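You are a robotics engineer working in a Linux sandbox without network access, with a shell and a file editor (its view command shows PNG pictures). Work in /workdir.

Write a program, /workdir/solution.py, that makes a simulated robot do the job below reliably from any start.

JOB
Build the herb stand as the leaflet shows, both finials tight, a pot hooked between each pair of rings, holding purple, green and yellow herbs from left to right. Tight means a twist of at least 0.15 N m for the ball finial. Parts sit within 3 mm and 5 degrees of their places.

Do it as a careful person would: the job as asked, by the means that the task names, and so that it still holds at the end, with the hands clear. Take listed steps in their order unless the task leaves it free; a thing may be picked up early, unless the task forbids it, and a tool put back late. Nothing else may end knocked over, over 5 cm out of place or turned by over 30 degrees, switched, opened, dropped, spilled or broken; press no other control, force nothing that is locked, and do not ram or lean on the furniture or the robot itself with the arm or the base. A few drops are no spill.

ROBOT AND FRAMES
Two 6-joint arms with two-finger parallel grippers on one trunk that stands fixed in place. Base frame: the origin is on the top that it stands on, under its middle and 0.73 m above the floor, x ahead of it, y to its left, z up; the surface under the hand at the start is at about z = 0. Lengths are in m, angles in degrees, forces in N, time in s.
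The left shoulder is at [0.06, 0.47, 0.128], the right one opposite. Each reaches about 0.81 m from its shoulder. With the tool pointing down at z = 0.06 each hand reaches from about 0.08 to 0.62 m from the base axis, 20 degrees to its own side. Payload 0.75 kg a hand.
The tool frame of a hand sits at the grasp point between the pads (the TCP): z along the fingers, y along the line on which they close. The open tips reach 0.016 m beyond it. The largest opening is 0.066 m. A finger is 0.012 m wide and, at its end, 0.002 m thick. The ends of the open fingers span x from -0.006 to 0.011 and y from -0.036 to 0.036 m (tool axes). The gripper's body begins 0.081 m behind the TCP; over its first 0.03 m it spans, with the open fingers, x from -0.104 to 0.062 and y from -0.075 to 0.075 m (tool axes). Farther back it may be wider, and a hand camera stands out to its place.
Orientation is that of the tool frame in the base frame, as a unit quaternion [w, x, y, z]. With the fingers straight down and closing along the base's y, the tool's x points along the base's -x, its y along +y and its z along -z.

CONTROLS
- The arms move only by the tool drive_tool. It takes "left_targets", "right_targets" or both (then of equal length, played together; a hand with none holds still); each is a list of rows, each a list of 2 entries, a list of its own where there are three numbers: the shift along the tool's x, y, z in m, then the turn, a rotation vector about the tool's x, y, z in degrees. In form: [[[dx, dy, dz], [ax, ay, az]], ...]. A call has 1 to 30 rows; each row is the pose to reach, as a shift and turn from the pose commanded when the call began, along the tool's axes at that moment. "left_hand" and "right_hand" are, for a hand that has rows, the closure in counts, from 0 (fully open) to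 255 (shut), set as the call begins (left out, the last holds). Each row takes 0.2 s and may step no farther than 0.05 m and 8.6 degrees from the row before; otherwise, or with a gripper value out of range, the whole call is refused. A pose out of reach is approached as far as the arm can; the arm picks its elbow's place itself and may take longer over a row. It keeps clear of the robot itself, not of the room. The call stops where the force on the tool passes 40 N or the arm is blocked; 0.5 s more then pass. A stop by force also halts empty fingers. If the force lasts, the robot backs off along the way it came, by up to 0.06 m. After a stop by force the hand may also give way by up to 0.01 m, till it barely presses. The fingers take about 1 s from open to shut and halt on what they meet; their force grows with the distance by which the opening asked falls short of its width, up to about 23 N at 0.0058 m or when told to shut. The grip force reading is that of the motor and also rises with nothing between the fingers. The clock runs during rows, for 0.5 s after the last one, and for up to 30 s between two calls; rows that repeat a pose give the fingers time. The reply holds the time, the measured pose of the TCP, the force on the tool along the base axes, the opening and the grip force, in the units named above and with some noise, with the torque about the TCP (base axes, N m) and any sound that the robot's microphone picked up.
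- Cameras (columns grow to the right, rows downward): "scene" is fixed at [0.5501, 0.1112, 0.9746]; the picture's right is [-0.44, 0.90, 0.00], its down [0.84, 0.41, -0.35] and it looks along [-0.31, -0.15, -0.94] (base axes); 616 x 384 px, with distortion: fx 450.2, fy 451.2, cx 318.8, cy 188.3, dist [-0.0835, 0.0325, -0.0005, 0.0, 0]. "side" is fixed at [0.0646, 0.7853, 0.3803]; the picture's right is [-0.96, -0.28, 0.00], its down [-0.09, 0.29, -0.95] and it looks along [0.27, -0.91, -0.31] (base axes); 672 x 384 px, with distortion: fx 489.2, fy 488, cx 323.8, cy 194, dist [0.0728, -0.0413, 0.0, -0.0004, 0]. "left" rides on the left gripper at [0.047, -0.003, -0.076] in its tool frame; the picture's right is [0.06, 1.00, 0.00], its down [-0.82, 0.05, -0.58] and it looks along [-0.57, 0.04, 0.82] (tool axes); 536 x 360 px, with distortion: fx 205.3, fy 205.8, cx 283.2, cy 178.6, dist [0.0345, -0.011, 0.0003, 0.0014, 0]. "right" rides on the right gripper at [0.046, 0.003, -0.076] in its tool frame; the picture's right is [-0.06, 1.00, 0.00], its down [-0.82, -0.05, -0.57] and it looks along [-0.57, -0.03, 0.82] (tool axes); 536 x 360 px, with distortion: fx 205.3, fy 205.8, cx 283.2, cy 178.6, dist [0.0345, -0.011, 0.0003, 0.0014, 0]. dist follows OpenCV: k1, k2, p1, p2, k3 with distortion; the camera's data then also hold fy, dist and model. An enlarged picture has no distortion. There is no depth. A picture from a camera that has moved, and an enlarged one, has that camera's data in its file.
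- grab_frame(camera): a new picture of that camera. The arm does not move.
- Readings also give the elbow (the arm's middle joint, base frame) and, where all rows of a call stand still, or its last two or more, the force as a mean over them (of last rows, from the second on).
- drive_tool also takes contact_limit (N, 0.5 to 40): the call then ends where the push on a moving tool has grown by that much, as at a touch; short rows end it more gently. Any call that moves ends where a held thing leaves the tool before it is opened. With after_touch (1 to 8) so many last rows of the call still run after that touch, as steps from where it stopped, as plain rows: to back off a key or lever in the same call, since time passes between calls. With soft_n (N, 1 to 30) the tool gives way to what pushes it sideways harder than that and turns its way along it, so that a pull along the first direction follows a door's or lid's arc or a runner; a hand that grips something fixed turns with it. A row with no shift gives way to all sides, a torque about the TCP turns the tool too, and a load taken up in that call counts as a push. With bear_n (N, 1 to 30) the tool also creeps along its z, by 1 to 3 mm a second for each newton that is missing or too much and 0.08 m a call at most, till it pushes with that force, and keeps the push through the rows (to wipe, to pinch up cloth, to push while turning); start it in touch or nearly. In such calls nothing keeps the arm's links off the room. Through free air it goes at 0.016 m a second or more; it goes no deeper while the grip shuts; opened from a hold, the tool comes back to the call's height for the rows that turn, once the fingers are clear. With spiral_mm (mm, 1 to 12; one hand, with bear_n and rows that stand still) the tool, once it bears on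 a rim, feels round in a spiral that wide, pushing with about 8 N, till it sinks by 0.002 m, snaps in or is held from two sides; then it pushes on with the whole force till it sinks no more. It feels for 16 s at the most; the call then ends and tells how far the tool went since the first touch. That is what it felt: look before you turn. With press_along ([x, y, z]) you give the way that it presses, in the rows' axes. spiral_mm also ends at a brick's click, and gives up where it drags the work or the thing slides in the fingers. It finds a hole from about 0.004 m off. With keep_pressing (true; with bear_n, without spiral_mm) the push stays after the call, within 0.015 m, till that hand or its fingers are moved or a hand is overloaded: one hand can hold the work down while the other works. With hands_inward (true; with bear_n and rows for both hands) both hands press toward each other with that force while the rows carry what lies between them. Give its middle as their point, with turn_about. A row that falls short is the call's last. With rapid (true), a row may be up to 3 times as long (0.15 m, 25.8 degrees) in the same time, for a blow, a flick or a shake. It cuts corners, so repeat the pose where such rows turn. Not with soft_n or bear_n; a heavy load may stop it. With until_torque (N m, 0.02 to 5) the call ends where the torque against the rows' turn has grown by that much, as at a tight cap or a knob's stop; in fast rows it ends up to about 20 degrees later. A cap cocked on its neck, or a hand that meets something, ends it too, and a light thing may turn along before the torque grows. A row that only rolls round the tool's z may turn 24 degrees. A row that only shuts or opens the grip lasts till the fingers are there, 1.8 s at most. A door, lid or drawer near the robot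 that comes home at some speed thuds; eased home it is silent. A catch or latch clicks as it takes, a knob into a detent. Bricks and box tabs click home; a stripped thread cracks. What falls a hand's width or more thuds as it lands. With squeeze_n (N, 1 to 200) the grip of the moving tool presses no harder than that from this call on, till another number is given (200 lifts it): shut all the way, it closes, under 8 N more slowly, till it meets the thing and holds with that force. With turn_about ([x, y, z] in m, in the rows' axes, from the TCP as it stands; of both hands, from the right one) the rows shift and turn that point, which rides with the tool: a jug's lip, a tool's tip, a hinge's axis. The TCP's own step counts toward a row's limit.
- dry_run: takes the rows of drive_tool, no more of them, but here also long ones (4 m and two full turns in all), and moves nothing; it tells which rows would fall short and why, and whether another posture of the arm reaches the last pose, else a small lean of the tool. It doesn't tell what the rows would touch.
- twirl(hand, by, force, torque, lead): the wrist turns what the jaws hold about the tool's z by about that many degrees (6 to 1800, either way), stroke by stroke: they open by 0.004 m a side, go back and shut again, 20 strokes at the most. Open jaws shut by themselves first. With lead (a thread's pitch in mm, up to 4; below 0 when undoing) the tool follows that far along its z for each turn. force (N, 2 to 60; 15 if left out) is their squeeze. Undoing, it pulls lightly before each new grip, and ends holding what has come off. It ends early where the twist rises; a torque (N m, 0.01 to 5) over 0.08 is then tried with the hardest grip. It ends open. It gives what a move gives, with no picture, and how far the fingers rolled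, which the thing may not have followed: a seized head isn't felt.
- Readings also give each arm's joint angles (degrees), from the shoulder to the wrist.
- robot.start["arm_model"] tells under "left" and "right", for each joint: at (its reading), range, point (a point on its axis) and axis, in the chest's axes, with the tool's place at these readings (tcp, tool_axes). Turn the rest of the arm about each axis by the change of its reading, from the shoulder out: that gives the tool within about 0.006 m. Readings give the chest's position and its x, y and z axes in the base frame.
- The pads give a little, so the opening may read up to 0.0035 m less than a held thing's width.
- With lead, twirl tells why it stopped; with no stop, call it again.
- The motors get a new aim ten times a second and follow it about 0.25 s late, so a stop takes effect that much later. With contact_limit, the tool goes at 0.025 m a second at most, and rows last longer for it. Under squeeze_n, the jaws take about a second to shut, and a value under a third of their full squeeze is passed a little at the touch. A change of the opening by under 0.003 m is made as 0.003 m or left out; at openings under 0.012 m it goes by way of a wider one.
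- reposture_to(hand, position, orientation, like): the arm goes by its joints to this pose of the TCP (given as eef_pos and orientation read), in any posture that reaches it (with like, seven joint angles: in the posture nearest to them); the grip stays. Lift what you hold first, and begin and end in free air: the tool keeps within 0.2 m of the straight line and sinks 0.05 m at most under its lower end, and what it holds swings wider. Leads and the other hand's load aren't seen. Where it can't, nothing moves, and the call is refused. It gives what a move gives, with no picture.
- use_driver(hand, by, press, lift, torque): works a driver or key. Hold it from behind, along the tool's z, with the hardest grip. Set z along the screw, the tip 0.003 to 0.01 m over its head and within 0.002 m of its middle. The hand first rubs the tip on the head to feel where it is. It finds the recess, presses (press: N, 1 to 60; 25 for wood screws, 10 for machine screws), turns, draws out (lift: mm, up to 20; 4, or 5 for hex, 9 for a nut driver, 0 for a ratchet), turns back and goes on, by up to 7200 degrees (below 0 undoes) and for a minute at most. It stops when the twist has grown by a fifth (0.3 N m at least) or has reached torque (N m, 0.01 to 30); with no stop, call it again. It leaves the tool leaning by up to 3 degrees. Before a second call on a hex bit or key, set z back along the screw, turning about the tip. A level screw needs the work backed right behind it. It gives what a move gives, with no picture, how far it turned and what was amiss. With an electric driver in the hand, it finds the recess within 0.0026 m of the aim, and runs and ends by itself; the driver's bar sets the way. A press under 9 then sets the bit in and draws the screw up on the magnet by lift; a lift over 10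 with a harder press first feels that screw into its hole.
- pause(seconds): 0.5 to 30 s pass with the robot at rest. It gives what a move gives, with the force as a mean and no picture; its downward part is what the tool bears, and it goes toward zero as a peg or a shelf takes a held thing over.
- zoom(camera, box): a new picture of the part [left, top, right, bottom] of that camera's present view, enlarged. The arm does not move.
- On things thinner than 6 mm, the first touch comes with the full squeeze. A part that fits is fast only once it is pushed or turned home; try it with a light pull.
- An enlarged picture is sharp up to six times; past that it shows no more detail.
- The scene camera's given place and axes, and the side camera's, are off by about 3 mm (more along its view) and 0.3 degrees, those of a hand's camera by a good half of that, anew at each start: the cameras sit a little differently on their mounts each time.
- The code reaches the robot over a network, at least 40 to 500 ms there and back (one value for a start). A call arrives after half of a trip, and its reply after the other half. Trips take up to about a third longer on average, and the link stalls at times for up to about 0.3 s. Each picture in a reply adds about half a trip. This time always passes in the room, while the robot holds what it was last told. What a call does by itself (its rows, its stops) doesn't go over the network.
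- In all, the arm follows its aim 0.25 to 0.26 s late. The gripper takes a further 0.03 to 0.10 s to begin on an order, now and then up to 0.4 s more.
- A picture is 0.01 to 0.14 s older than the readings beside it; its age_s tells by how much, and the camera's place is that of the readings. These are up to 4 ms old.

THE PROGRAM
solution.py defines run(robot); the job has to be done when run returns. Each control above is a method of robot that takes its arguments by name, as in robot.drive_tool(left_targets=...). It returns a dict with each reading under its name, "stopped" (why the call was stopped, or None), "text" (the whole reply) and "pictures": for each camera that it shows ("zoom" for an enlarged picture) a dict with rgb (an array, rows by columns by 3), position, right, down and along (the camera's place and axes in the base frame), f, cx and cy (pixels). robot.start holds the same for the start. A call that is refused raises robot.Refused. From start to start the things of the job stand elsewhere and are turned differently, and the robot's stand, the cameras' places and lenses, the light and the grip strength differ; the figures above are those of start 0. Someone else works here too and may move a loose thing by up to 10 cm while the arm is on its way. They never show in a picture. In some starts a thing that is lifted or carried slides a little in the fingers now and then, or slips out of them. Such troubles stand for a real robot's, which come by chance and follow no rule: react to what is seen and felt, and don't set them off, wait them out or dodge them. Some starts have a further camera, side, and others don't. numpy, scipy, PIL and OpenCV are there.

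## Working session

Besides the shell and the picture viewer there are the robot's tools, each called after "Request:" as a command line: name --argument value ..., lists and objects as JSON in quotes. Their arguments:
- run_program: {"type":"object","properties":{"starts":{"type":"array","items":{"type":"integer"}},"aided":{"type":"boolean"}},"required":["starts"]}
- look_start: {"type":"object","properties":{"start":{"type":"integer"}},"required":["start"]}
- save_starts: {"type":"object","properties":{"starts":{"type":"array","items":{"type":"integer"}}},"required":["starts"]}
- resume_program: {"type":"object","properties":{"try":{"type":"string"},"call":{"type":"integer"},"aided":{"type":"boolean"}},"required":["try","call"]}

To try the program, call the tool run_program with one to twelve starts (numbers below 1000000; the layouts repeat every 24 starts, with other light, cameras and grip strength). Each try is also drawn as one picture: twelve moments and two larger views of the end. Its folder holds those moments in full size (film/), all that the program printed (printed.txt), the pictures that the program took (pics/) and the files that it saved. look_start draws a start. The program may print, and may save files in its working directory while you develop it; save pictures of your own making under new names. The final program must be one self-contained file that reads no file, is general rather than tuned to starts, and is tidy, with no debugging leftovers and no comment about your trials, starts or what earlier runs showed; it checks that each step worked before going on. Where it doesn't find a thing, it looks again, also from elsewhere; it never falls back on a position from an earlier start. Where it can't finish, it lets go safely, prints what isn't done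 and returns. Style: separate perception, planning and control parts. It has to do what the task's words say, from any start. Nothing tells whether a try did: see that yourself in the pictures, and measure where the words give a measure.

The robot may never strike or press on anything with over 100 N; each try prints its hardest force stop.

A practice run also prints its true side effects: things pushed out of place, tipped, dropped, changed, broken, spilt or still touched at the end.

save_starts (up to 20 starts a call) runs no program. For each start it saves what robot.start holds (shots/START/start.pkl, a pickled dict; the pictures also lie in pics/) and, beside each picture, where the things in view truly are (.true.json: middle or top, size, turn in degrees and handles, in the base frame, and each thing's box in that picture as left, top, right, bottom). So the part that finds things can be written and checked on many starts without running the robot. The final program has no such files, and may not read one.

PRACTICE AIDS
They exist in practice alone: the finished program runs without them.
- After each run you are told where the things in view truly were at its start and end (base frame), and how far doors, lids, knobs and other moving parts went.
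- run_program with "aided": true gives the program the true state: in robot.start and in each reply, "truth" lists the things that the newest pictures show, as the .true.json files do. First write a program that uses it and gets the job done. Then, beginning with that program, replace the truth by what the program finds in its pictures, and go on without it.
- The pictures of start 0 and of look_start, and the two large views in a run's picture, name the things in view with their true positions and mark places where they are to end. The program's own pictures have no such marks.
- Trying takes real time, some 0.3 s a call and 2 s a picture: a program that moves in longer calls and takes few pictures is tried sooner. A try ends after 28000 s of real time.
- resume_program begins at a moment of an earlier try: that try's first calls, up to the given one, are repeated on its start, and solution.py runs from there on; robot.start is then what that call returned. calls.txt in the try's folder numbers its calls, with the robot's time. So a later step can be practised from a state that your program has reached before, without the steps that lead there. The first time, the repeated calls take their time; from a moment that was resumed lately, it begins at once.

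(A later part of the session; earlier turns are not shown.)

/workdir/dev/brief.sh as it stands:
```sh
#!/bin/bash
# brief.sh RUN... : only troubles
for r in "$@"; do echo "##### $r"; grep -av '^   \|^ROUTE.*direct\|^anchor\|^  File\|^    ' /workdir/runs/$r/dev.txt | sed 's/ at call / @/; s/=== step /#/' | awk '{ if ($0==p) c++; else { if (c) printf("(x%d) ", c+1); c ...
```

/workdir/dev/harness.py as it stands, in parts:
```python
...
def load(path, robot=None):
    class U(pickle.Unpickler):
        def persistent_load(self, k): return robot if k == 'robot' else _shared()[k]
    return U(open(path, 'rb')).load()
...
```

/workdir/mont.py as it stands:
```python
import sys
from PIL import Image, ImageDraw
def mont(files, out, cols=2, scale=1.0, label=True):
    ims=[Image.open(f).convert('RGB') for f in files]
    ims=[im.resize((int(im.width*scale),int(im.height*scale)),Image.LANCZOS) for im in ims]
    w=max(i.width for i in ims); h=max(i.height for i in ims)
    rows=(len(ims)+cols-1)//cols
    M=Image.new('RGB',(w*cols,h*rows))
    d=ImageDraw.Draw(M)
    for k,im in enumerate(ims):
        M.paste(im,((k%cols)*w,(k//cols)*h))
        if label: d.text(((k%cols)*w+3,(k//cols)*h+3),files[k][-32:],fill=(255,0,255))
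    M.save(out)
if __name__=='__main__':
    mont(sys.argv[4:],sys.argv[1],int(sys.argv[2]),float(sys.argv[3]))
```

```bash
cd /workdir && W=130 dev/brief.sh 032_start{96,97,98,99,100,101,102,103,104,105,106,107} | grep -av "^#[0-9]\|^ROUTE" | cut -c1-170 | head -120; grep -ah "TIGHT" runs/032_*/dev.txt | head -30
```

```text
##### 032_start96
INJECT DROP [66] post at [386. 240. 124.]
IN HAND post True d40.8/0.4 E(-0.3 0.6 -0.0 t0/0)
post: the post slid in the left hand and was put back
UNDONE ()
calls 1074 t 1432.0 real 2293 {'drive_tool': 1407, 'grab_frame': 205, 'zoom': 312}
##### 032_start97
IN HAND round rail True d2.6/2.8 E(-0.9 -0.1 0.3 t3/2)
IN HAND round rail True d0.6/1.8 E(-0.5 0.5 0.5 t2/1)
IN HAND green herb True d2.3/2.7 E(0.8 -1.6 0.1 t2/0)
UNDONE ()
calls 898 t 1348.7 real 2136 {'drive_tool': 1286, 'grab_frame': 213, 'zoom': 316}
##### 032_start98
square rail: the square rail has left the right hand
SEARCH [249] {'square rail': 1}
finial: the left arm was stopped: stopped in row 4 (left hand): the force on the tool passed its limit at 43 N (the readings are f
pot: the left arm can't reach that far
UNDONE ()
calls 1067 t 1791.4 real 2505 {'drive_tool': 1472, 'grab_frame': 256, 'zoom': 412}
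   [238] drive_tool: stopped in row 5 (right hand): the held thing left the tool; the commanded pose is now the measured one
   [478] drive_tool: stops so far: 1, the hardest at 43 N | stopped in row 4 (left hand): the force on the tool passed its limit a
##### 032_start99
pot: the pot is not where it was
SEARCH [683] {'pot': 1}
UNDONE ()
calls 1021 t 1601.7 real 2377 {'drive_tool': 1394, 'grab_frame': 235, 'zoom': 408}
##### 032_start100
UNDONE ()
calls 984 t 1326.6 real 2135 {'drive_tool': 1348, 'grab_frame': 211, 'zoom': 300}
##### 032_start101
IN HAND finial True d16.2/4.2 E(1.1 0.1 -1.9 t4/3)
pot: the pot does not sit right
IN HAND green herb True d0.4/0.6 E(-0.6 0.9 2.5 t1/1)
UNDONE ()
calls 1050 t 1553.1 real 2361 {'drive_tool': 1443, 'grab_frame': 242, 'zoom': 365}
##### 032_start102
pot: the left arm can't bring the pot there as it is held
UNDONE ()
calls 1050 t 1832.6 real 2539 {'drive_tool': 1509, 'grab_frame': 265, 'zoom': 389}
##### 032_start103
UNDONE ()
calls 983 t 1588.2 real 2326 {'drive_tool': 1417, 'grab_frame': 247, 'zoom': 349}
##### 032_start104
UNDONE ()
calls 950 t 1507.6 real 2266 {'drive_tool': 1396, 'grab_frame': 233, 'zoom': 361}
##### 032_start105
IN HAND square rail True d4.2/1.2 E(0.2 -1.7 -4.1 t1/1)
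pot: the pot is not where it was
SEARCH [899] {'pot': 1}
UNDONE ()
calls 1084 t 1709.7 real 2487 {'drive_tool': 1497, 'grab_frame': 231, 'zoom': 399}
##### 032_start106
UNDONE ()
calls 946 t 1299.2 real 2123 {'drive_tool': 1323, 'grab_frame': 201, 'zoom': 296}
##### 032_start107
UNDONE ()
calls 965 t 1317.8 real 2193 {'drive_tool': 1319, 'grab_frame': 187, 'zoom': 317}
   TIGHT True [0.01, -0.02, 0.0, -0.03, -0.01, 0.21, 0.27, 0.03]
   TIGHT True [-0.03, 0.11, 0.16, 0.15, 0.15, 0.19, 0.24, 0.35, 0.02]
   TIGHT True [0.12, 0.13, 0.16, 0.22, 0.25, 0.27, 0.26, 0.37, 0.0]
   TIGHT True [0.02, 0.08, 0.11, 0.14, 0.21, 0.22, 0.29, 0.34, 0.01]
   TIGHT True [0.02, 0.04, 0.1, 0.12, 0.16, 0.18, 0.22, 0.34, 0.02]
   TIGHT True [-0.01, 0.08, 0.15, 0.22, 0.2, 0.3, 0.3, 0.35, 0.01]
   TIGHT True [-0.03, -0.02, -0.04, 0.19, 0.23, 0.24, 0.34, 0.03]
   TIGHT True [0.25, 0.3, 0.3, 0.23, 0.16, 0.25, 0.29, 0.31, 0.02]
   TIGHT True [0.14, 0.13, 0.22, 0.27, 0.21, 0.26, 0.28, 0.33, 0.01]
   TIGHT True [0.15, 0.2, 0.19, 0.22, 0.25, 0.29, 0.27, 0.35, -0.02]
   TIGHT True [0.16, 0.23, 0.23, 0.19, 0.22, 0.28, 0.3, 0.39, 0.0]
   TIGHT True [0.08, 0.13, 0.16, 0.2, 0.25, 0.29, 0.32, 0.35, 0.01]
   TIGHT True [-0.02, -0.03, -0.03, -0.05, 0.0, 0.16, 0.25, 0.01]
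   TIGHT True [0.14, 0.2, 0.18, 0.21, 0.21, 0.26, 0.29, 0.34, 0.01]
   TIGHT True [-0.01, 0.0, -0.02, 0.03, 0.15, 0.22, 0.28, 0.0]
   TIGHT True [0.09, 0.13, 0.1, 0.18, 0.18, 0.28, 0.3, 0.37, 0.0]
   TIGHT True [0.01, 0.08, 0.14, 0.15, 0.16, 0.21, 0.28, 0.34, 0.01]
   TIGHT True [0.02, 0.01, 0.0, 0.2, 0.21, 0.22, 0.26, 0.32, -0.01]
   TIGHT True [0.02, 0.07, 0.11, 0.15, 0.21, 0.26, 0.31, 0.35, 0.01]
   TIGHT True [-0.04, 0.03, -0.02, 0.14, 0.21, 0.24, 0.29, 0.39, 0.01]
   TIGHT True [-0.03, 0.0, 0.13, 0.15, 0.21, 0.26, 0.33, 0.01]
   TIGHT True [-0.01, 0.0, 0.0, 0.18, 0.19, 0.23, 0.23, 0.33, 0.0]
   TIGHT True [0.01, -0.01, -0.01, 0.01, 0.19, 0.24, 0.29, 0.03]
   TIGHT True [-0.03, -0.02, -0.01, 0.17, 0.21, 0.26, 0.31, 0.03]
```

```bash
cd /workdir && grep -a -n -B22 -A14 "\[478\] drive_tool" runs/032_start98/dev.txt | cut -c1-210; grep -a -n -B12 -A8 "pot does not sit right" runs/032_start101/dev.txt | cut -c1-200
```

```text
161-   sink 7.6 went 8.6 F [7.3, 12.1, 2.8]
162-   [423] missed post: 1.00/4
163-   [423] look r d0.9/0.11 l d0.2/0.08 marks 0.76 | round rail 0.89/755 d0.0/0.1 E(-0.3 0.6 0.1 t0/0) | post 0.96/71 d0.2/0.1 | post UNSEEN
164-   gate True [-5.42 -4.35]
165-   sink 5.3 went 4.2 F [7.3, 11.6, 2.4]
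166-   [431] look r d0.7/0.10 l d0.7/0.07 marks 0.85 | round rail 0.95/359 d0.3/0.2 E(0.1 0.9 0.2 t0/0)
167-   SEATED True [-0.24 -0.23  0.18  0.1  -0.09 -0.07]
168-=== step 6 finial at call 432 t 634.6
169-   [434] foot [0.  0.3 0. ] r[-0. -0.  0.] scene says [-0.3 -0.1  0. ] r[-0.  -0.   0.1] 1.00
170-ROUTE finial at [376. 204.  21.] tilt 87 spare 1.0: ('left', 1, 8.3, 'via [113. 170.  13.] tilt 87')
171-   [445] look l d2.3/0.37 marks 0.69 | finial 1.00/160 d2.7/0.5 E(-0.6 -1.0 1.6 t87/87)
172-   [448] look l d1.2/0.15 marks 0.71 | finial 1.00/63 d0.7/0.1 E(-0.7 -0.6 1.1 t87/87)
173-   settle 2.5/4.2 -> 0.10/1.1 in 1
174-   gripped 25.9 32.9
175-   [452] look l d0.8/0.18 marks 0.88 | finial 1.00/48 d0.5/0.6 E(-0.7 -0.2 0.7 t87/87)
176-   [456] look l d0.7/0.03 marks 0.00 | finial 1.00/46 d0.2/0.5 E(0.8 2.4 -0.8 t89/88)
177-   settle 1.9/12.5 -> 0.96/0.0 in 1
178-   sink 6.1 went 6.3 F [-0.1, -1.3, 1.9]
179-   [461] look l d1.6/0.10 marks 0.00 | finial 0.96/48 d0.9/0.5 E(0.7 2.3 0.0 t87/87)
180-   [464] foot [-0.3 -0.2  0. ] r[-0.  -0.   0.1] scene says [-0.3 -0.2  0. ] r[-0.  -0.   0.1] 1.00
181-ROUTE finial at [ 94. 169.  13.] tilt 87 spare 1.0: ('left', 4, 4.4, 'via [234. -31.   8.] tilt 0')
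182-   [476] look l d3.6/0.29 marks 1.00 | finial 1.00/138 d2.0/0.8 E(0.4 0.4 -0.6 t86/87)
183:   [478] drive_tool: stops so far: 1, the hardest at 43 N | stopped in row 4 (left hand): the force on the tool passed its limit at 43 N (the readings are from after the stop); the commanded pose is now the
184-finial: the left arm was stopped: stopped in row 4 (left hand): the force on the tool passed its limit at 43 N (the readings are from after the stop); the commanded pose is now the measured one
185-   [481] foot [-0.3 -0.2  0. ] r[-0.  -0.   0.1] scene says [-0.3 -0.1  0. ] r[-0.  -0.   0.1] 1.00
186-ROUTE finial at [ 94. 167.  12.] tilt 86 spare 1.0: ('left', 8, 5.5, 'via [234. -31.   8.] tilt 0')
187-   [492] look l d2.6/0.44 marks 0.83 | finial 0.91/117 d1.3/0.4 E(1.5 0.8 -0.1 t86/87)
188-   [495] look l d0.4/0.06 marks 0.95 | finial 0.93/45 d0.3/0.1 E(1.7 0.7 0.1 t86/87)
189-   settle 4.7/1.4 -> 0.53/0.7 in 7
190-   gripped 25.9 32.8
191-   [505] look l d0.9/0.14 marks 0.88 | finial 0.96/24 d0.1/0.2 E(0.4 0.3 -0.6 t86/87)
192-   [508] look l d0.9/0.16 marks 0.94 | finial 1.00/31 d3.5/0.2 E(-0.2 1.0 -0.2 t0/1)
193-   settle 1.3/7.3 -> 1.54/1.1 in 2
194-   sink 4.9 went 2.2 F [-0.1, 0.3, 1.3]
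195-   [514] look l d0.7/0.11 marks 0.92 | finial 1.00/29 d1.8/0.0 E(-0.6 -0.0 -0.7 t0/0)
196-   [517] foot [0.1 0.4 0. ] r[-0.  -0.   0.1] scene says [-0.3 -0.1  0. ] r[-0.  -0.   0.1] 1.00
197-ROUTE finial at [235. -32.  26.] tilt 0 spare 1.0: ('left', 6, 0.0, 'direct')
321-   settle 2.3/1.0 -> 0.30/0.1 in 3
322-   [786] look l d0.3/0.13 r d0.9/0.22 marks 0.78 | pot 0.60/242 d0.5/1.0 E(-0.7 -0.9 0.6 t1/4) | round rail 0.82/477 d0.3/0.0
323-   sink 7.7 went 9.1 F [6.3, -12.9, 2.0]
324-   [791] look l d0.3/0.15 r d0.8/0.19 marks 0.78 | pot 0.65/247 d1.4/2.9 E(-0.4 0.7 -0.2 t3/5) | round rail 0.81/427 d0.1/0.1
325-   gate True [-5.15 -6.05]
326-   sink 2.0 went 0.1 F [4.8, -10.4, 1.6]
327-   [799] look l d1.5/0.19 r d0.7/0.21 marks 0.85 | pot 0.77/341 d3.3/2.3 E(-0.6 2.3 -0.9 t2/1)
328-   SEATED False [ 1.07  1.81 -1.58 -1.8  -1.13 -0.95]
329-   [803] look l d0.2/0.09 r d0.1/0.03 marks 0.85 | pot 0.78/345 d3.4/2.2 E(-0.6 2.4 -1.0 t2/1)
330-   SEATED False [ 0.93  1.92 -1.61 -1.77 -1.09 -0.82]
331-   [807] look l d0.2/0.08 r d0.2/0.01 marks 0.86 | pot 0.72/338 d15.9/2.1 E(-0.6 2.6 -1.0 t2/1)
332-   SEATED False [ 0.84  2.14 -1.62 -1.73 -0.98 -0.52]
333:pot: the pot does not sit right
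334-   [810] foot [-1.   0.5  0. ] r[-0.  -0.   0.2] scene says [-0.2  0.6  0. ] r[-0.  -0.  -0.1] 0.99
335-ROUTE pot at [313.  20. 133.] tilt 2 spare 1.0: ('right', 54, 0.1, 'direct')
336-   [817] look r d2.4/0.28 marks 0.94 | pot 0.85/239 d0.8/1.2 E(-0.7 1.8 -0.5 t1/1)
337-   [821] look r d0.9/0.20 marks 0.95 | pot 0.89/105 d0.4/1.4 E(-0.6 1.5 -0.3 t1/1)
338-   settle 0.6/6.4 -> 0.39/0.2 in 5
339-   gripped 3.0 26.0
340-   [829] look r d1.3/0.12 marks 0.94 | pot 0.78/100 d0.6/3.2 E(-1.0 2.2 -0.2 t1/1)
341-   watcher True [-123.  207.  131.]
```

```bash
cd /workdir && cat src/a_basics.py src/b_solids.py src/c_kin.py; sed -n 1,95p src/e_fit.py
```

```text
"""Builds the herb stand of the leaflet with two arms.

Parts of this file, in order: rigid-body helpers, the shapes of the things, perception,
planning, control, and the steps of the job.
"""
import collections
import contextlib
import itertools
import math

import cv2
import numpy as np
from scipy.optimize import linprog
from scipy.spatial import ConvexHull
from scipy.spatial.transform import Rotation

# ======================================================================================
# Rigid-body helpers
# ======================================================================================

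MM = 0.001
DEG = math.pi / 180
X, Y, Z = np.eye(3)
HANDS = ("left", "right")
SIDE = {"left": 1.0, "right": -1.0}
OTHER = {"left": "right", "right": "left"}
DOWN = np.diag([-1.0, 1.0, -1.0])


def unit(v):
    v = np.asarray(v, float)
    return v / np.maximum(np.linalg.norm(v, axis=-1, keepdims=True), 1e-12)


def turn(axis, degrees):
    return Rotation.from_rotvec(unit(axis) * degrees * DEG).as_matrix()


def rotvec(rotation):
    return Rotation.from_matrix(rotation).as_rotvec()


def pose(position=(0, 0, 0), rotation=None):
    t = np.eye(4)
    t[:3, 3] = position
    if rotation is not None:
        t[:3, :3] = rotation
    return t


def inverse(t):
    return pose(-t[:3, :3].T @ t[:3, 3], t[:3, :3].T)


def apply(t, points):
    return np.asarray(points, float) @ t[:3, :3].T + t[:3, 3]


def shifted(t, shift):
    return pose(t[:3, 3] + shift, t[:3, :3])


def nudge(t, twist):
    """The pose t after a small shift and turn, both given in its own axes."""
    return t @ pose(twist[:3], Rotation.from_rotvec(twist[3:]).as_matrix())


def twist_to(a, b):
    """The twist for which nudge(a, twist) is b."""
    d = inverse(a) @ b
    return np.concatenate([d[:3, 3], rotvec(d[:3, :3])])


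def apart(a, b):
    """Distance in m and angle in degrees between two poses."""
    d = twist_to(a, b)
    return float(np.linalg.norm(d[:3])), float(np.linalg.norm(d[3:]) / DEG)


def angle_between(a, b):
    return math.acos(float(np.clip(unit(a) @ unit(b), -1, 1))) / DEG


def box_distance(points, low, high):
    return np.linalg.norm(np.maximum(np.maximum(low - points, points - high), 0), axis=-1)


def heading(v):
    return math.atan2(v[1], v[0]) / DEG


def wrap(degrees, period=360.0):
    return (degrees + period / 2) % period - period / 2


def spread(shift_mm, turn_deg):
    """A covariance of a pose from standard deviations along and about its own axes."""
    s = np.concatenate([np.broadcast_to(shift_mm, 3) * MM, np.broadcast_to(turn_deg, 3) * DEG])
    return np.diag(s ** 2)


def pointing_down(yaw=0.0, lean=0.0):
    """Tool axes for fingers that point down, leant toward the camera's side, then yawed."""
    return turn(Z, yaw) @ turn(Y, lean) @ DOWN

# ======================================================================================
# Shapes of the things, as unions of convex solids (mm)
# ======================================================================================

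BLACK, BROWN, WHITE, PINE, STEEL, BRASS, RIM, HOLLOW, CLAY, LEAF, PAPER, PALE, UNKNOWN = range(13)


class Solid:
    """The convex hull of some points, given in mm."""

    def __init__(self, points, tone, shown=True):
        self.points, self.tone, self.shown = np.asarray(points, float) * MM, tone, shown
        hull = ConvexHull(self.points)
        keys = np.round(hull.equations * [1, 1, 1, 10], 4) + 0.0
        _, first, face = np.unique(keys, axis=0, return_index=True, return_inverse=True)
        self.planes, face = hull.equations[first], face.ravel()
        ends, faces = [], []
        for i, (corners, neighbours) in enumerate(zip(hull.simplices, hull.neighbors)):
            for k, j in enumerate(neighbours):
                if i < j and face[i] != face[j]:
                    ends.append(np.delete(corners, k))
                    faces.append((face[i], face[j]))
        self.ends, self.faces = np.array(ends), np.array(faces)
        self.triangles = self.points[hull.simplices]
        self.low, self.high = self.points.min(0), self.points.max(0)


class Shape:
    """Solids that move as one; richness scales how many points of its outline are looked at."""

    def __init__(self, solids, richness=1):
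        self.solids, self.richness = solids, richness
        self.centres = np.array([s.points.mean(0) for s in solids])
        self.radii = np.array([np.linalg.norm(s.points - c, axis=1).max() for s, c in zip(solids, self.centres)])
        self.tones = np.array([s.tone for s in solids])
        self.planes = np.concatenate([s.planes for s in solids])
        first = np.cumsum([0] + [len(s.planes) for s in solids])
        self.edge_faces = np.concatenate([s.faces + n for s, n in zip(solids, first)])
        self.edge_ends = np.concatenate([s.points[s.ends] for s in solids])
        self.edge_solid = np.concatenate([np.full(len(s.ends), k) for k, s in enumerate(solids)])
        self.edge_shown = np.array([s.shown for s in solids])[self.edge_solid]
        self.points = np.concatenate([s.points for s in solids])
        self.low, self.high = self.points.min(0), self.points.max(0)
        self.middle = (self.low + self.high) / 2

    def skin(self, spacing):
        """Points spread over the surface, about that far apart."""
        points = []
        for a, b, c in np.concatenate([s.triangles for s in self.solids]):
            n = int(np.ptp([a, b, c], axis=0).max() / spacing * 2) + 1
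            i, j = np.array([(i, j) for i in range(n + 1) for j in range(n + 1 - i)]).T / n
            points.append(a + np.outer(i, b - a) + np.outer(j, c - a))
        points = np.concatenate([self.points] + points)
        return points[np.unique(np.round(points / spacing), axis=0, return_index=True)[1]]


def box(x, y, half_x, half_y, bottom, top, bevel=0.0):
    """Corner points of a box, with its edges bevelled if so wished."""
    middle, half = np.array([x, y, (bottom + top) / 2]), np.array([half_x, half_y, (top - bottom) / 2])
    signs = np.array(list(itertools.product((-1, 1), repeat=3)))
    if not bevel:
        return middle + signs * half
    return np.concatenate([middle + signs * (half - bevel * (1 - axis)) for axis in np.eye(3)])


def lathe(profile, axis=2, at=(0, 0, 0), sides=24):
    """Points of a turned shape; the profile lists (radius, place along the axis)."""
    a = np.arange(sides) * 2 * math.pi / sides
    rings = np.concatenate([np.c_[r * np.cos(a), r * np.sin(a), np.full(sides, float(h))] for r, h in profile])
    return np.roll(rings, axis - 2, axis=1) + at


def strip(profile, half_width):
    """Points of a profile in x and z, drawn out along y."""
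    return np.array([(x, s * half_width, z) for x, z in profile for s in (1, -1)], float)


def hidden(points):
    """A solid that only blocks the view and the way."""
    return Solid(points, UNKNOWN, shown=False)


BOTH = (1, -1)
BOARD_TOP, FOOT_TOP = 8.0, 28.0
SOCKET_X, SOCKET_Y, SOCKET_TOP, SLOT_X, SLOT_TOP = 25.0, 145.0, 56.0, -40.0, 40.0
HOLDER_X, HOLDER_Y, HOLDER_TOP, PLATE_HOLDER_X, BEARER_TOP = 80.0, 225.0, 33.0, 115.0, 17.9
COLLAR_TOP, SHOULDER, STUD_TOP, EYE_HEIGHT = 69.0, 130.0, 156.0, 16.0
RINGS, POT_PLACES = (14, 74, 102), (88.0, 0.0, -88.0)
POT_RIM, HOOK_X, HOOK_UNDERSIDE, BALL_MIDDLE = 58.2, 37.5, 78.8, 23.0

TABLE = Shape([Solid(box(20, 0, 360, 580, -30, 0), PINE, shown=False)])
WALLS = Shape([hidden(box(0, -655, 700, 50, -30, 900)), hidden(box(435, 0, 50, 700, -30, 900))])
PLINTHS = Shape([hidden(lathe([(56, 0), (56, 60), (40, 130)], sides=10)),
                 hidden(np.concatenate([lathe([(28, 120)], sides=8), lathe([(70, 700)], at=(-240, 0, 0), sides=8)]))]
                + [hidden(lathe(profile, at=(60, s * 470, 0), sides=10)) for s in BOTH
                   for profile in ([(112, 0), (112, 18)], [(68, 0), (68, 85), (58, 220)])]
                + [hidden(box(-60, s * 470, 70, 62, 0, 60)) for s in BOTH])
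BOARD = Shape([Solid(box(-20, 0, 155, 360, BOARD_TOP - 0.3, BOARD_TOP), WHITE),
               Solid(box(PLATE_HOLDER_X, 0, 12.2, 34.9, 7, 19.9), PINE), hidden(box(PLATE_HOLDER_X, 0, 5.5, 34.95, 7, 19.95))]
              + [Solid(box(HOLDER_X, s * HOLDER_Y, 19.9, 19.9, 7, HOLDER_TOP), PINE) for s in BOTH]
              + [hidden(box(HOLDER_X, s * HOLDER_Y, 9, 9, 30, HOLDER_TOP + 0.05)) for s in BOTH]
              + [Solid(box(-124.8, s * 44, 44.8, 5, 7, BEARER_TOP), PINE) for s in BOTH], richness=2)
FOOT = Shape([Solid(box(0, 0, 60, 175, 8.2, FOOT_TOP, 2.4), BROWN)]
             + [Solid(box(*wall, FOOT_TOP - 0.3, SLOT_TOP, 0.5), BLACK) for s in BOTH
                for wall in ((SLOT_X + s * 6.6, 0, 3, 49.9), (SLOT_X, s * 46.9, 4.1, 3))]
             + [Solid(box(SOCKET_X, s * SOCKET_Y, 22, 22, 27, FOOT_TOP + 0.35), BLACK) for s in BOTH]
             + [Solid(box(SOCKET_X, s * SOCKET_Y, 12.55, 12.55, 26, SOCKET_TOP, 0.4), BLACK) for s in BOTH], richness=3)
LEAFLET = Shape([Solid(strip([(-96.5, 2), (-94, 0), (58, 263), (55.5, 265)], 210), PAPER),
                 hidden(strip([(-85, 0), (96, 0), (48, 235)], 185))])
POST = Shape([Solid(box(0, 0, 7, 7, 0, SHOULDER - 0.5, 0.5), BLACK), Solid(box(0, 0, 10.9, 10.9, 65.5, COLLAR_TOP), BLACK),
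              Solid(lathe([(3.8, 120), (3.8, STUD_TOP - 0.8), (2.8, STUD_TOP + 0.2)], sides=16), STEEL)])
PLATE = Shape([Solid(box(0, 0, 3, 43, 0, 36, 0.6), BLACK)])
SQUARE_RAIL = Shape([Solid(box(0, 0, 6, 134, -7.2, 7.2), BLACK)]
                    + [Solid(box(*wall, -7.9, 7.9), BLACK) for s, t in itertools.product(BOTH, BOTH)
                       for wall in ((t * 9.8, s * SOCKET_Y, 2.15, 11.95), (0, s * SOCKET_Y + t * 9.8, 11.95, 2.15))], richness=2)
ROUND_RAIL = Shape([Solid(lathe([(5.9, -136), (5.9, 136)], axis=1), BLACK)]
                   + [Solid(lathe([(11, -8), (11, 8)], at=(0, s * SOCKET_Y, 0)), BLACK) for s in BOTH]
                   + [Solid(lathe([(6, -2), (7.8, -0.7), (7.8, 0.7), (6, 2)], 1, (0, s * y, 0), 16), BRASS)
                      for s in BOTH for y in RINGS], richness=2)
FINIAL = Shape([Solid(lathe([(11.2, 0), (9.1, 13)]), BLACK),
                Solid(lathe([(9.1, 13), (13.5, 18.1), (14, 27.7), (11.4, 33.3), (6.4, 36.4), (0.5, 37)]), BLACK)])
POT = Shape([Solid(lathe([(20.5, 0), (27.8, POT_RIM - 1.5)]), STEEL),
             Solid(lathe([(28.4, POT_RIM - 1.5), (28.4, POT_RIM)], sides=32), RIM),
             Solid(lathe([(25, POT_RIM - 1), (25, POT_RIM + 0.05)], sides=32), HOLLOW)]
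            + [Solid(strip(profile, 9.9), STEEL) for profile in (
                [(28.1, 1.5), (30.9, 1.5), (30.9, 79), (28.1, 79)], [(28.1, 79), (31, 82.1), (44, 82.1), (46.8, 79)],
                [(46.8, 79), (44, 79), (44, 67), (46.8, 67)], [(44, 67), (46.8, 67), (49.4, 63.7), (47.2, 62.7)])])
HERB = Shape([Solid(lathe([(16.3, 0), (22.2, 47)]), CLAY),
              Solid(lathe([(21, 48), (23.7, 62), (23.7, 86), (16, 100), (3.5, 104.5)], sides=12), LEAF)])

# The gripper in tool axes; a finger is given from its pad's face.
BLADE = np.array([(7.75, 0.15, 17.1), (7.75, 1.8, 17.1), (-2.15, 0.15, 17.1), (-2.15, 1.8, 17.1), (-24.5, 6.1, -48.4),
                  (-23.5, 16.1, -48.4), (19.1, 7.5, -38.4), (19.1, 25.1, -38.4)])
KNUCKLE = np.concatenate([lathe([(11.5, 4), (11.5, 27)], 1, (21.5, 0, -56), 8), box(2, 18, 28, 10, -81, -58)])
FINGERS = {s: Shape([Solid(BLADE * [1, s, 1], BLACK), hidden(KNUCKLE * [1, s, 1])]) for s in BOTH}
PALM = Shape([hidden(box(0, 0, 36, 72, -100, -81)), hidden(box(0, 0, 30, 32, -215, -100)),
              hidden(strip([(-104, -120), (-88, -96), (-30, -125), (-30, -155), (-70, -150)], 26)),
              hidden(strip([(64, -76), (34, -96), (30, -125), (66, -100)], 22))])
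UPPER_ARM = Shape([hidden(box(0, 0, 45, 35, -20, 340))])
FOREARM = Shape([hidden(box(0, 0, 32, 38, -30, 325))])
PAD_X, FINGER_TIP, WIDEST = 2.8 * MM, 17.1 * MM, 66 * MM


class Grasp:
    """Where the tool is in a thing's axes when it holds the thing; sizes are given in mm."""

    def __init__(self, point, closing, approach, depth, width, opening, lean=0.0, cost=0.0, centred=False):
        """The pads meet at the point, which lies that deep beyond the TCP; the tool leans about the closing line."""
        axes = np.column_stack([np.cross(closing, approach), closing, approach]) @ turn(Y, lean)
        self.point = np.array([0 if centred else PAD_X, 0, depth * MM])
        self.tool = pose(np.array(point) * MM - axes @ self.point, axes)
        self.width, self.opening, self.cost = width * MM, opening * MM, cost

    def catches(self, gap):
        """Whether shut fingers at this gap have the thing between them."""
        return max(0.4 * self.width - 0.0005, self.width - 0.012) < gap < self.width + 0.006


class Kind:
    """A sort of part: its shape, the ways it rests, its symmetry, and how it may be held."""

    def __init__(self, name, shape, rests, looks, spins, grasps, keys, likenesses=()):
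        """A rest is a turn from upright, and the step and range of the headings that look different.

        A look gives the hues by which the part is searched for, and the rests to which they apply.
        The likenesses are turns that leave the silhouette much the same.
        """
        self.name, self.shape, self.looks, self.grasps = name, shape, looks, grasps
        self.rests = [pose(-Z * (shape.points @ r[2]).min(), r) for r, _, _ in rests]
        self.headings = [np.arange(0, span, step) for _, step, span in rests]
        self.spins = np.array([pose(rotation=turn(Z, 360 * k / spins)) for k in range(spins)])
        self.round = spins > 4
        self.keys = np.array(keys, float) * MM
        self.likenesses = [pose(rotation=r) for r in likenesses]
        self.skin = shape.skin(7 * MM)


def leans(most, step=15):
    return range(-most, most + 1, step)


def lying_on(down):
    """The turn that brings a direction in a thing's axes to point down."""
    return turn(np.cross(down, -Z), angle_between(down, -Z))


def wall_grasps():
    """Grasps of a pot's wall, one finger inside and one outside, away from the hook."""
    for around, side, lean in itertools.product(range(90, 271, 30), BOTH, leans(45)):
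        if abs(lean) < 45 or abs(around - 180) != 30:
            axes = turn(Z, around) @ turn(Y, 6)
            yield Grasp(turn(Z, around) @ [24.6, 0, POT_RIM - 10], side * axes[:, 0], -axes[:, 2], 7, 3, 24, lean, abs(lean) / 30)


def bar_grasps(rolls, width, along=0):
    """Grasps of a rail's bar from sides that are rolled about its length; a deep one holds better, a narrow one needs less room."""
    for depth, opening, tilts, cost in ((6, 34, leans(20, 10), 0), (10, 34, leans(40, 10), 0.3), (12, width + 7, leans(30), 1.5)):
        for roll, lean in itertools.product(rolls, tilts):
            yield Grasp((0, along, 0), turn(Y, roll) @ X, turn(Y, roll) @ -Z, depth, width, opening, lean, cost + abs(wrap(roll, 90)) / 60)


def edge_grasps():
    """Grasps of a plate that lies flat, across its height and near one end, with just the tips of the fingers."""
    for s, t, lean in itertools.product(BOTH, BOTH, leans(30)):
        yield Grasp((0, s * 28, 18), t * Z, X, 17.1 - (1.7 - 5 * math.sin(abs(lean) * DEG)) / math.cos(lean * DEG), 36, 52, lean, abs(lean) / 30)


UPRIGHT = np.eye(3)
EYES = [(0, s * SOCKET_Y, 0) for s in BOTH]
DARK, SHINY = {BLACK: "dark"}, {STEEL: "shiny", RIM: "shiny", HOLLOW: "shiny"}
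FOOT_KIND = Kind("foot", FOOT, [(UPRIGHT, 6, 180)], [({BROWN: "brown"}, [0])], 1, [], [(0, 0, 0)])
POSTS = Kind("post", POST, [(UPRIGHT, 45, 90), (turn(Y, 85.5), 6, 360), (turn(Y, 93.2), 6, 360)], [(DARK, [0, 1, 2])], 4,
             [Grasp((0, 0, 95), Y, -Z, 6, 14, 36, a, max(0, -a) / 30) for a in leans(60)]
             + [Grasp((0, 0, z), Y, -Z, 12, 14, 26, s * a, 1 + abs(z - 95) / 60) for z in (12, 38, 95, 118) for s in BOTH for a in (50, 62, 90)],
             box(0, 0, 7, 7, 0, 0)[::2])
PLATES = Kind("name plate", PLATE, [(UPRIGHT, 6, 180), (turn(Y, 90), 10, 180)], [(DARK, [0, 1])], 2,
              [Grasp((0, 0, 28), X, -Z, 9, 6, 28, a) for a in leans(45)] + list(edge_grasps()), [(0, s * 43, 0) for s in BOTH])
SQUARE_RAILS = Kind("square rail", SQUARE_RAIL, [(UPRIGHT, 2, 180)], [(DARK, [0])], 2,
                    [*bar_grasps([0], 12), *(g for s in BOTH for g in bar_grasps((90, -90), 16, s * 28))], EYES)
ROUND_RAILS = Kind("round rail", ROUND_RAIL, [(UPRIGHT, 2, 180)], [({BLACK: "dark", BRASS: "brass"}, [0])], 2,
                   [*bar_grasps(leans(24, 12), 12), *(g for s in BOTH for g in bar_grasps((60, 85, -60, -85), 12, s * 28))], EYES,
                   [turn(Y, roll) for roll in range(-80, 81, 20)])
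FINIALS = Kind("finial", FINIAL, [(UPRIGHT, 360, 360), (turn(Y, 87), 30, 360)], [(DARK, [0, 1])], 24,
               [Grasp((0, 0, BALL_MIDDLE), Y, -Z, 8, 27.5, 44, a, centred=True) for a in leans(90)]
               + [Grasp((0, 0, 18.5), s * Z, X, 9, 37, 54, cost=0.5) for s in BOTH], [(0, 0, 0)])
POTS = Kind("pot", POT, [(UPRIGHT, 360, 360)] + [(lying_on(down), 30, 360) for down in ((36, 92, -14), (36, -92, -14), (96, 0, -28))],
            [({HOLLOW: "grey"}, [0]), (SHINY, [0]), (SHINY, [1, 2, 3])], 1,
            list(wall_grasps()), [(HOOK_X, s * 10, 65) for s in BOTH], [turn(Z, a) for a in range(0, 360, 20)])
HERBS = Kind("herb", HERB, [(UPRIGHT, 360, 360), (turn(Y, 86), 20, 360)], [({CLAY: "dark", LEAF: "leaf"}, [0, 1])], 24,
             [Grasp((0, 0, 74), Y, -Z, 6, 43, 64, a, 1.0 if 0 < a < 60 else 0.0) for a in leans(90)], [(0, 0, 0)])
RAILS = (SQUARE_RAILS, ROUND_RAILS)
# ======================================================================================
# The model of the arms and of the workplace
# ======================================================================================

def about_z(a):
    c, s, o = np.cos(a), np.sin(a), np.zeros_like(a)
    return np.stack([c, -s, o, s, c, o, o, o, o + 1], -1).reshape(np.shape(a) + (3, 3))


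def about_y(a):
    c, s, o = np.cos(a), np.sin(a), np.zeros_like(a)
    return np.stack([c, o, s, o, o + 1, o, -s, o, c], -1).reshape(np.shape(a) + (3, 3))


class Kinematics:
    """One arm: waist, shoulder, elbow and a spherical wrist. Joint angles are in degrees."""

    USED = [0, 1, 3, 4, 5, 6]
    # The controller keeps these balls round the fingers (middle, radius) out of a drum round the arm's base (radius, height).
    BALLS = np.array([(0, s * 30, z, radius) for s in BOTH for z, radius in ((-11, 41), (-68, 64))]) * MM
    DRUM = np.array([93, 77]) * MM

    def __init__(self, model, chest):
        points = np.array(model["point"], float)
        upper = points[3] - points[1]
        self.shoulder = points[1] + np.array(chest, float)
        self.sense = float(np.sign(model["axis"][0][2]))
        self.upper = float(np.linalg.norm(upper))
        self.fore = float(np.linalg.norm(points[5] - points[3]))
        self.hand = float(np.linalg.norm(np.array(model["tcp"]) - points[5]))
        outward = about_z(self.sense * model["at"][0] * DEG) @ X
        self.crook = math.atan2(upper @ outward, upper[2]) - model["at"][1] * DEG
        self.limits = np.array(model["range"], float)[self.USED]
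        self.limits[2, 0] = self.crook / DEG + 10

    def links(self, q):
        """Elbow, wrist and tool pose for joint angles (one set or many)."""
        q = np.asarray(q, float) * DEG
        waist = about_z(self.sense * q[..., 0])
        elbow = self.shoulder + self.upper * (waist @ about_y(q[..., 1] + self.crook))[..., 2]
        forearm = waist @ about_y(q[..., 1] + q[..., 2])
        wrist = elbow + self.fore * forearm[..., 2]
        axes = forearm @ about_z(self.sense * q[..., 3]) @ about_y(q[..., 4]) @ about_z(self.sense * q[..., 5])
        tool = np.zeros(q.shape[:-1] + (4, 4))
        tool[..., :3, :3], tool[..., :3, 3], tool[..., 3, 3] = axes, wrist + self.hand * axes[..., 2], 1
        return elbow, wrist, tool

    def forward(self, q):
        return self.links(q)[2]

    def solve(self, tool):
        """Joint angles for tool poses, elbow up and wrist not flipped; see slack for whether they hold."""
        axes = tool[..., :3, :3]
        to = tool[..., :3, 3] - self.hand * axes[..., 2] - self.shoulder
        azimuth = np.arctan2(to[..., 1], to[..., 0])
        span = np.linalg.norm(to, axis=-1)
        bend = np.arccos(np.clip((span ** 2 - self.upper ** 2 - self.fore ** 2) / (2 * self.upper * self.fore), -1, 1))
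        lean = np.arccos(to[..., 2] / span) - np.arctan2(self.fore * np.sin(bend), self.upper + self.fore * np.cos(bend))
        w = np.swapaxes(about_z(azimuth) @ about_y(lean + bend), -1, -2) @ axes
        roll, pitch = np.arctan2(w[..., 1, 2], w[..., 0, 2]), np.arccos(np.clip(w[..., 2, 2], -1, 1))
        spin = np.arctan2(w[..., 2, 1], -w[..., 2, 0])
        return np.stack([self.sense * azimuth, lean - self.crook, bend + self.crook,
                         self.sense * roll, pitch, self.sense * spin], -1) / DEG

    def slack(self, q):
        """Degrees left to the nearest joint limit, to the straight wrist, or to the arm's own base; below zero if past it."""
        tool = self.forward(q)
        balls = self.BALLS[:, :3] @ np.swapaxes(tool[..., :3, :3], -1, -2) + tool[..., None, :3, 3]
        beyond = np.stack([np.linalg.norm((balls - self.shoulder)[..., :2], axis=-1), balls[..., 2]], -1) - self.DRUM
        to_base = (np.linalg.norm(np.maximum(beyond, 0), axis=-1) - self.BALLS[:, 3]).min(-1)
        to_limit = np.minimum(q - self.limits[:, 0], self.limits[:, 1] - q).min(-1)
        return np.minimum.reduce([to_limit, q[..., 4] - 15, 110 - np.abs(q[..., 3]), to_base / (2 * MM)])
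# ======================================================================================
# Perception: pictures, and fitting the outlines of known shapes to them
# ======================================================================================

TONE_COLOURS = np.array([[32, 30, 30], [140, 82, 55], [185, 182, 180], [200, 165, 112], [140, 138, 140], [175, 125, 45],
                         [190, 190, 192], [110, 110, 112], [70, 52, 40], [70, 75, 50], [190, 187, 185],
                         [150, 140, 135], [0, 0, 0]], float)
EDGE_NOISE = 0.7
ROUGHNESS = np.where(np.arange(UNKNOWN + 1) == LEAF, 2.0, 0.1) * MM


def contrast_tables():
    """For each tone against each other: the step in log colour, its direction, and whether it may go either way."""
    step = np.log(TONE_COLOURS[None] + 14) - np.log(TONE_COLOURS[:, None] + 14)
    size, way, either = np.linalg.norm(step, axis=2), unit(step), np.zeros(step.shape[:2], bool)
    for bright, other in itertools.product((STEEL, RIM), (WHITE, PINE, STEEL, HOLLOW, PAPER, PALE)):
        if (bright, other) != (RIM, HOLLOW):
            for pair in ((bright, other), (other, bright)):
                either[pair], size[pair], way[pair] = True, 0.6, unit([1, 1, 1])
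    size[UNKNOWN] = size[:, UNKNOWN] = size[[BROWN, WHITE, PINE, BRASS], PALE] = size[STEEL, STEEL] = 0
    size[PAPER, [PALE, WHITE]] = 0
    size[np.ix_([BLACK, CLAY, LEAF], [BLACK, CLAY, LEAF])] = 0
    return size, way, either


CONTRAST, CONTRAST_WAY, EITHER_WAY = contrast_tables()


class View:
    """A picture together with the node of the camera that took it."""

    def __init__(self, picture, camera):
        self.rgb = np.asarray(picture["rgb"], np.float32)
        self.camera = camera
        self.f = np.array([picture["f"], picture.get("fy", picture["f"])], float)
        self.centre = np.array([picture["cx"], picture["cy"]], float)
        self.dist = np.array(picture.get("dist", np.zeros(5)), float)
        self.size = np.array(self.rgb.shape[1::-1], float)
        self.smooth = cv2.GaussianBlur(self.rgb, (0, 0), 0.6)

    def project(self, points):
        """Pixels of points in the world, and their depths."""
        p = apply(inverse(self.camera.world), points)
        depth = p[..., 2]
        xy = np.clip(p[..., :2] / np.maximum(depth, 1e-4)[..., None], -1.9, 1.9)
        x, y = xy[..., 0], xy[..., 1]
        k1, k2, p1, p2, k3 = self.dist
        r2 = np.minimum(x * x + y * y, 3.2)
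        gain = 1 + r2 * (k1 + r2 * (k2 + r2 * k3))
        bent = np.stack([x * gain + 2 * p1 * x * y + p2 * (r2 + 2 * x * x),
                         y * gain + p1 * (r2 + 2 * y * y) + 2 * p2 * x * y], -1)
        return bent * self.f + self.centre, depth

    def inside(self, pixels, margin=0.0):
        return np.all((pixels >= margin) & (pixels <= self.size - 1 - margin), axis=-1)

    def ray(self, pixel):
        """The direction in the world in which a pixel looks."""
        k = np.array([[self.f[0], 0, self.centre[0]], [0, self.f[1], self.centre[1]], [0, 0, 1]])
        xy = cv2.undistortPoints(np.array(pixel, float).reshape(-1, 1, 2), k, self.dist)[:, 0]
        rays = unit(np.c_[xy, np.ones(len(xy))]) @ self.camera.world[:3, :3].T
        return rays.reshape(np.shape(pixel)[:-1] + (3,))

    def sample(self, pixels, image=None):
        grid = np.asarray(pixels, np.float32)
        flat = grid.reshape(-1, 2)
        flat = np.concatenate([flat, np.zeros((-len(flat) % 512, 2), np.float32)]).reshape(-1, 512, 2)
        image = self.smooth if image is None else image
        got = cv2.remap(image, flat, None, cv2.INTER_LINEAR, borderMode=cv2.BORDER_REPLICATE)
        return got.reshape((-1,) + image.shape[2:])[:grid.size // 2].reshape(grid.shape[:-1] + image.shape[2:])


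class Outline:
    """Points on the outlines that a view should show, with the contrast expected at each."""

    def __init__(self, view, bodies, watched, spacing=4.0, most=260):
        self.view = view
        eye = view.camera.world[:3, 3]
        found = [self._silhouette(body, eye, spacing, most) for body in watched]
        self.bodies = list(watched)
        self.owner = np.concatenate([np.full(len(f[0]), k) for k, f in enumerate(found)])
        self.points, self.outward, self.tone = (np.concatenate(a) for a in zip(*found))
        world, outward = self._world()
        reach = np.linalg.norm(world - eye, axis=1)
        step = outward * (reach * 1.5 / view.f[0])[:, None]
        n = len(world)
        rays = unit(np.concatenate([world - 0.25 * step, world + step, world + 2.2 * step]) - eye)
        depth, tone = cast(eye, rays, bodies)
        beyond = tone[n:2 * n]
        keep = (depth[:n] > reach - 0.006) & (tone[:n] == self.tone) & (depth[n:2 * n] > reach - 0.004)
        keep &= (beyond == tone[2 * n:]) & (CONTRAST[self.tone, beyond] > 0)
        self.beyond, self.slop = beyond, np.hypot(1, ROUGHNESS[self.tone] * view.f[0] / reach / EDGE_NOISE)
        self._select(keep)

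    def _select(self, keep):
```

```bash
cd /workdir && cat > /tmp/q.py <<'EOF'
import pickle,numpy as np
from scipy.spatial.transform import Rotation as R
np.set_printoptions(precision=3,suppress=True)
log=pickle.load(open('runs/032_start98/log.pkl','rb'))
for n,name,kw,r in log:
    if 472<=n<=479 and name=='drive_tool':
        w,x,y,z=r['left_orientation']; M=R.from_quat([x,y,z,w]).as_matrix()
        print(n,{k:(len(v) if 'targets' in k else v) for k,v in kw.items()},r['left_eef_pos'],'z',M[:,2],'x',M[:,0],'F',r['left_ft_force'],'T',r['left_torque'],r['left_joint angles'] if 'left_joint angles' in r else '', r.get('left_elbow'))
        if n==478: print(r['text'][-600:]); print(kw)
EOF
python3 /tmp/q.py; ls runs/032_start98/ov | grep "^47[0-9]\|^49[0-9]"
```

```text
473 {'left_targets': 25, 'left_hand': 85} [0.1344, 0.1685, 0.128] z [ 0.713  0.268 -0.649] x [0.47  0.504 0.725] F [-1.3, -0.1, 1.6] T [0.13, -0.05, 0.1] [100.8, 9.1, 0.0, 112.6, -40.5, 89.9, -28.8] [0.0401, 0.3659, 0.4152]
474 {'left_targets': 11, 'left_hand': 85} [0.043, 0.1547, 0.0415] z [ 0.849 -0.069 -0.524] x [0.528 0.041 0.849] F [0.4, 0.2, 2.5] T [0.1, -0.14, 0.11] [121.8, 22.6, 0.0, 119.5, -50.4, 80.1, -29.0] [-0.0301, 0.3248, 0.3819]
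477 {'left_targets': 2} [0.0494, 0.1601, 0.0385] z [ 0.834 -0.044 -0.549] x [0.55  0.019 0.835] F [-3.4, -4.4, -3.8] T [0.01, -0.17, 0.02] [120.5, 21.5, 0.0, 120.7, -49.2, 78.6, -30.9] [-0.0241, 0.3279, 0.3851]
478 {'left_targets': 4} [0.0634, 0.1524, 0.0279] z [ 0.818 -0.088 -0.568] x [ 0.57  -0.008  0.822] F [0.7, 0.8, -0.5] T [-0.04, 0.1, -0.11] [118.1, 21.6, 0.0, 122.8, -52.7, 73.7, -31.3] [-0.018, 0.3241, 0.385]
0.018, 0.999, -0.029]
right_ft_force: [-0.2, 0.4, 0.7]
right_torque: [-0.01, 0.06, -0.03]
right_finger_gap: 0.0659
right_finger_force: 0.1
right_joint angles: [4.6, -12.4, 0.0, 90.5, -3.4, 102.7, 5.9]
right_elbow: [0.054, -0.4709, 0.4341]
left joints allow a turn about the tool's z of: [140.0, -200.0]
chest position: [0.0, 0.0002, 0.128]
chest axes: [[1.0, 0.0, 0.0], [0.0, 1.0, 0.0], [0.0, 0.0, 1.0]]
stops so far: 1, the hardest at 43 N
stopped in row 4 (left hand): the force on the tool passed its limit at 43 N (the readings are from after the stop); the commanded pose is now the measured one
{'left_targets': [[[-0.003760299271453278, -0.0016796437481861881, 0.016879971751903526], [0.46331168779627135, 0.6758510568569065, 0.47188677550624547]], [[-0.003602621285432088, -0.00220903990826965, 0.02947338302938825], [0.559406138852065, 0.563475190126763, 0.42959770633365496]], [[-0.003515829086906605, -0.0025358270228597046, 0.037027307948210506], [0.6182643806672559, 0.4940523431329302, 0.4041665321254134]], [[-0.003460463765854703, -0.002752681762268644, 0.04206350494704973], [0.657739424084268, 0.44749995664402864, 0.38673871526487197]]]}
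479 {'left_targets': 29, 'left_hand': 0} [0.3333, 0.3485, 0.2321] z [-0.     0.249 -0.969] x [-0.808  0.57   0.147] F [1.6, -1.3, -2.5] T [-0.03, -0.15, -0.07] [32.0, -7.0, 0.0, 98.4, -12.2, 96.2, -4.6] [0.0789, 0.458, 0.4328]
476_look0.jpg
476_look1.jpg
492_look0.jpg
492_look1.jpg
495_look0.jpg
```

```bash
cd /workdir && ls runs/032_start98/pics | head -5; ls runs/032_start98/film | head -20; rm -f v/m.png; python3 mont.py v/m.png 2 1 runs/032_start98/pics/000_scene.png runs/032_start97/pics/000_scene.png runs/032_start98/film/$(ls runs/032_start98/film | head -1) runs/032_start98/ov/476_look0.jpg
```

```text
000_left.json
000_left.png
000_right.json
000_right.png
000_scene.json
00_0s.png
01_39s.png
02_99s.png
03_167s.png
04_265s.png
05_396s.png
06_642s.png
07_799s.png
08_988s.png
09_1221s.png
10_1509s.png
11_1792s.png
```

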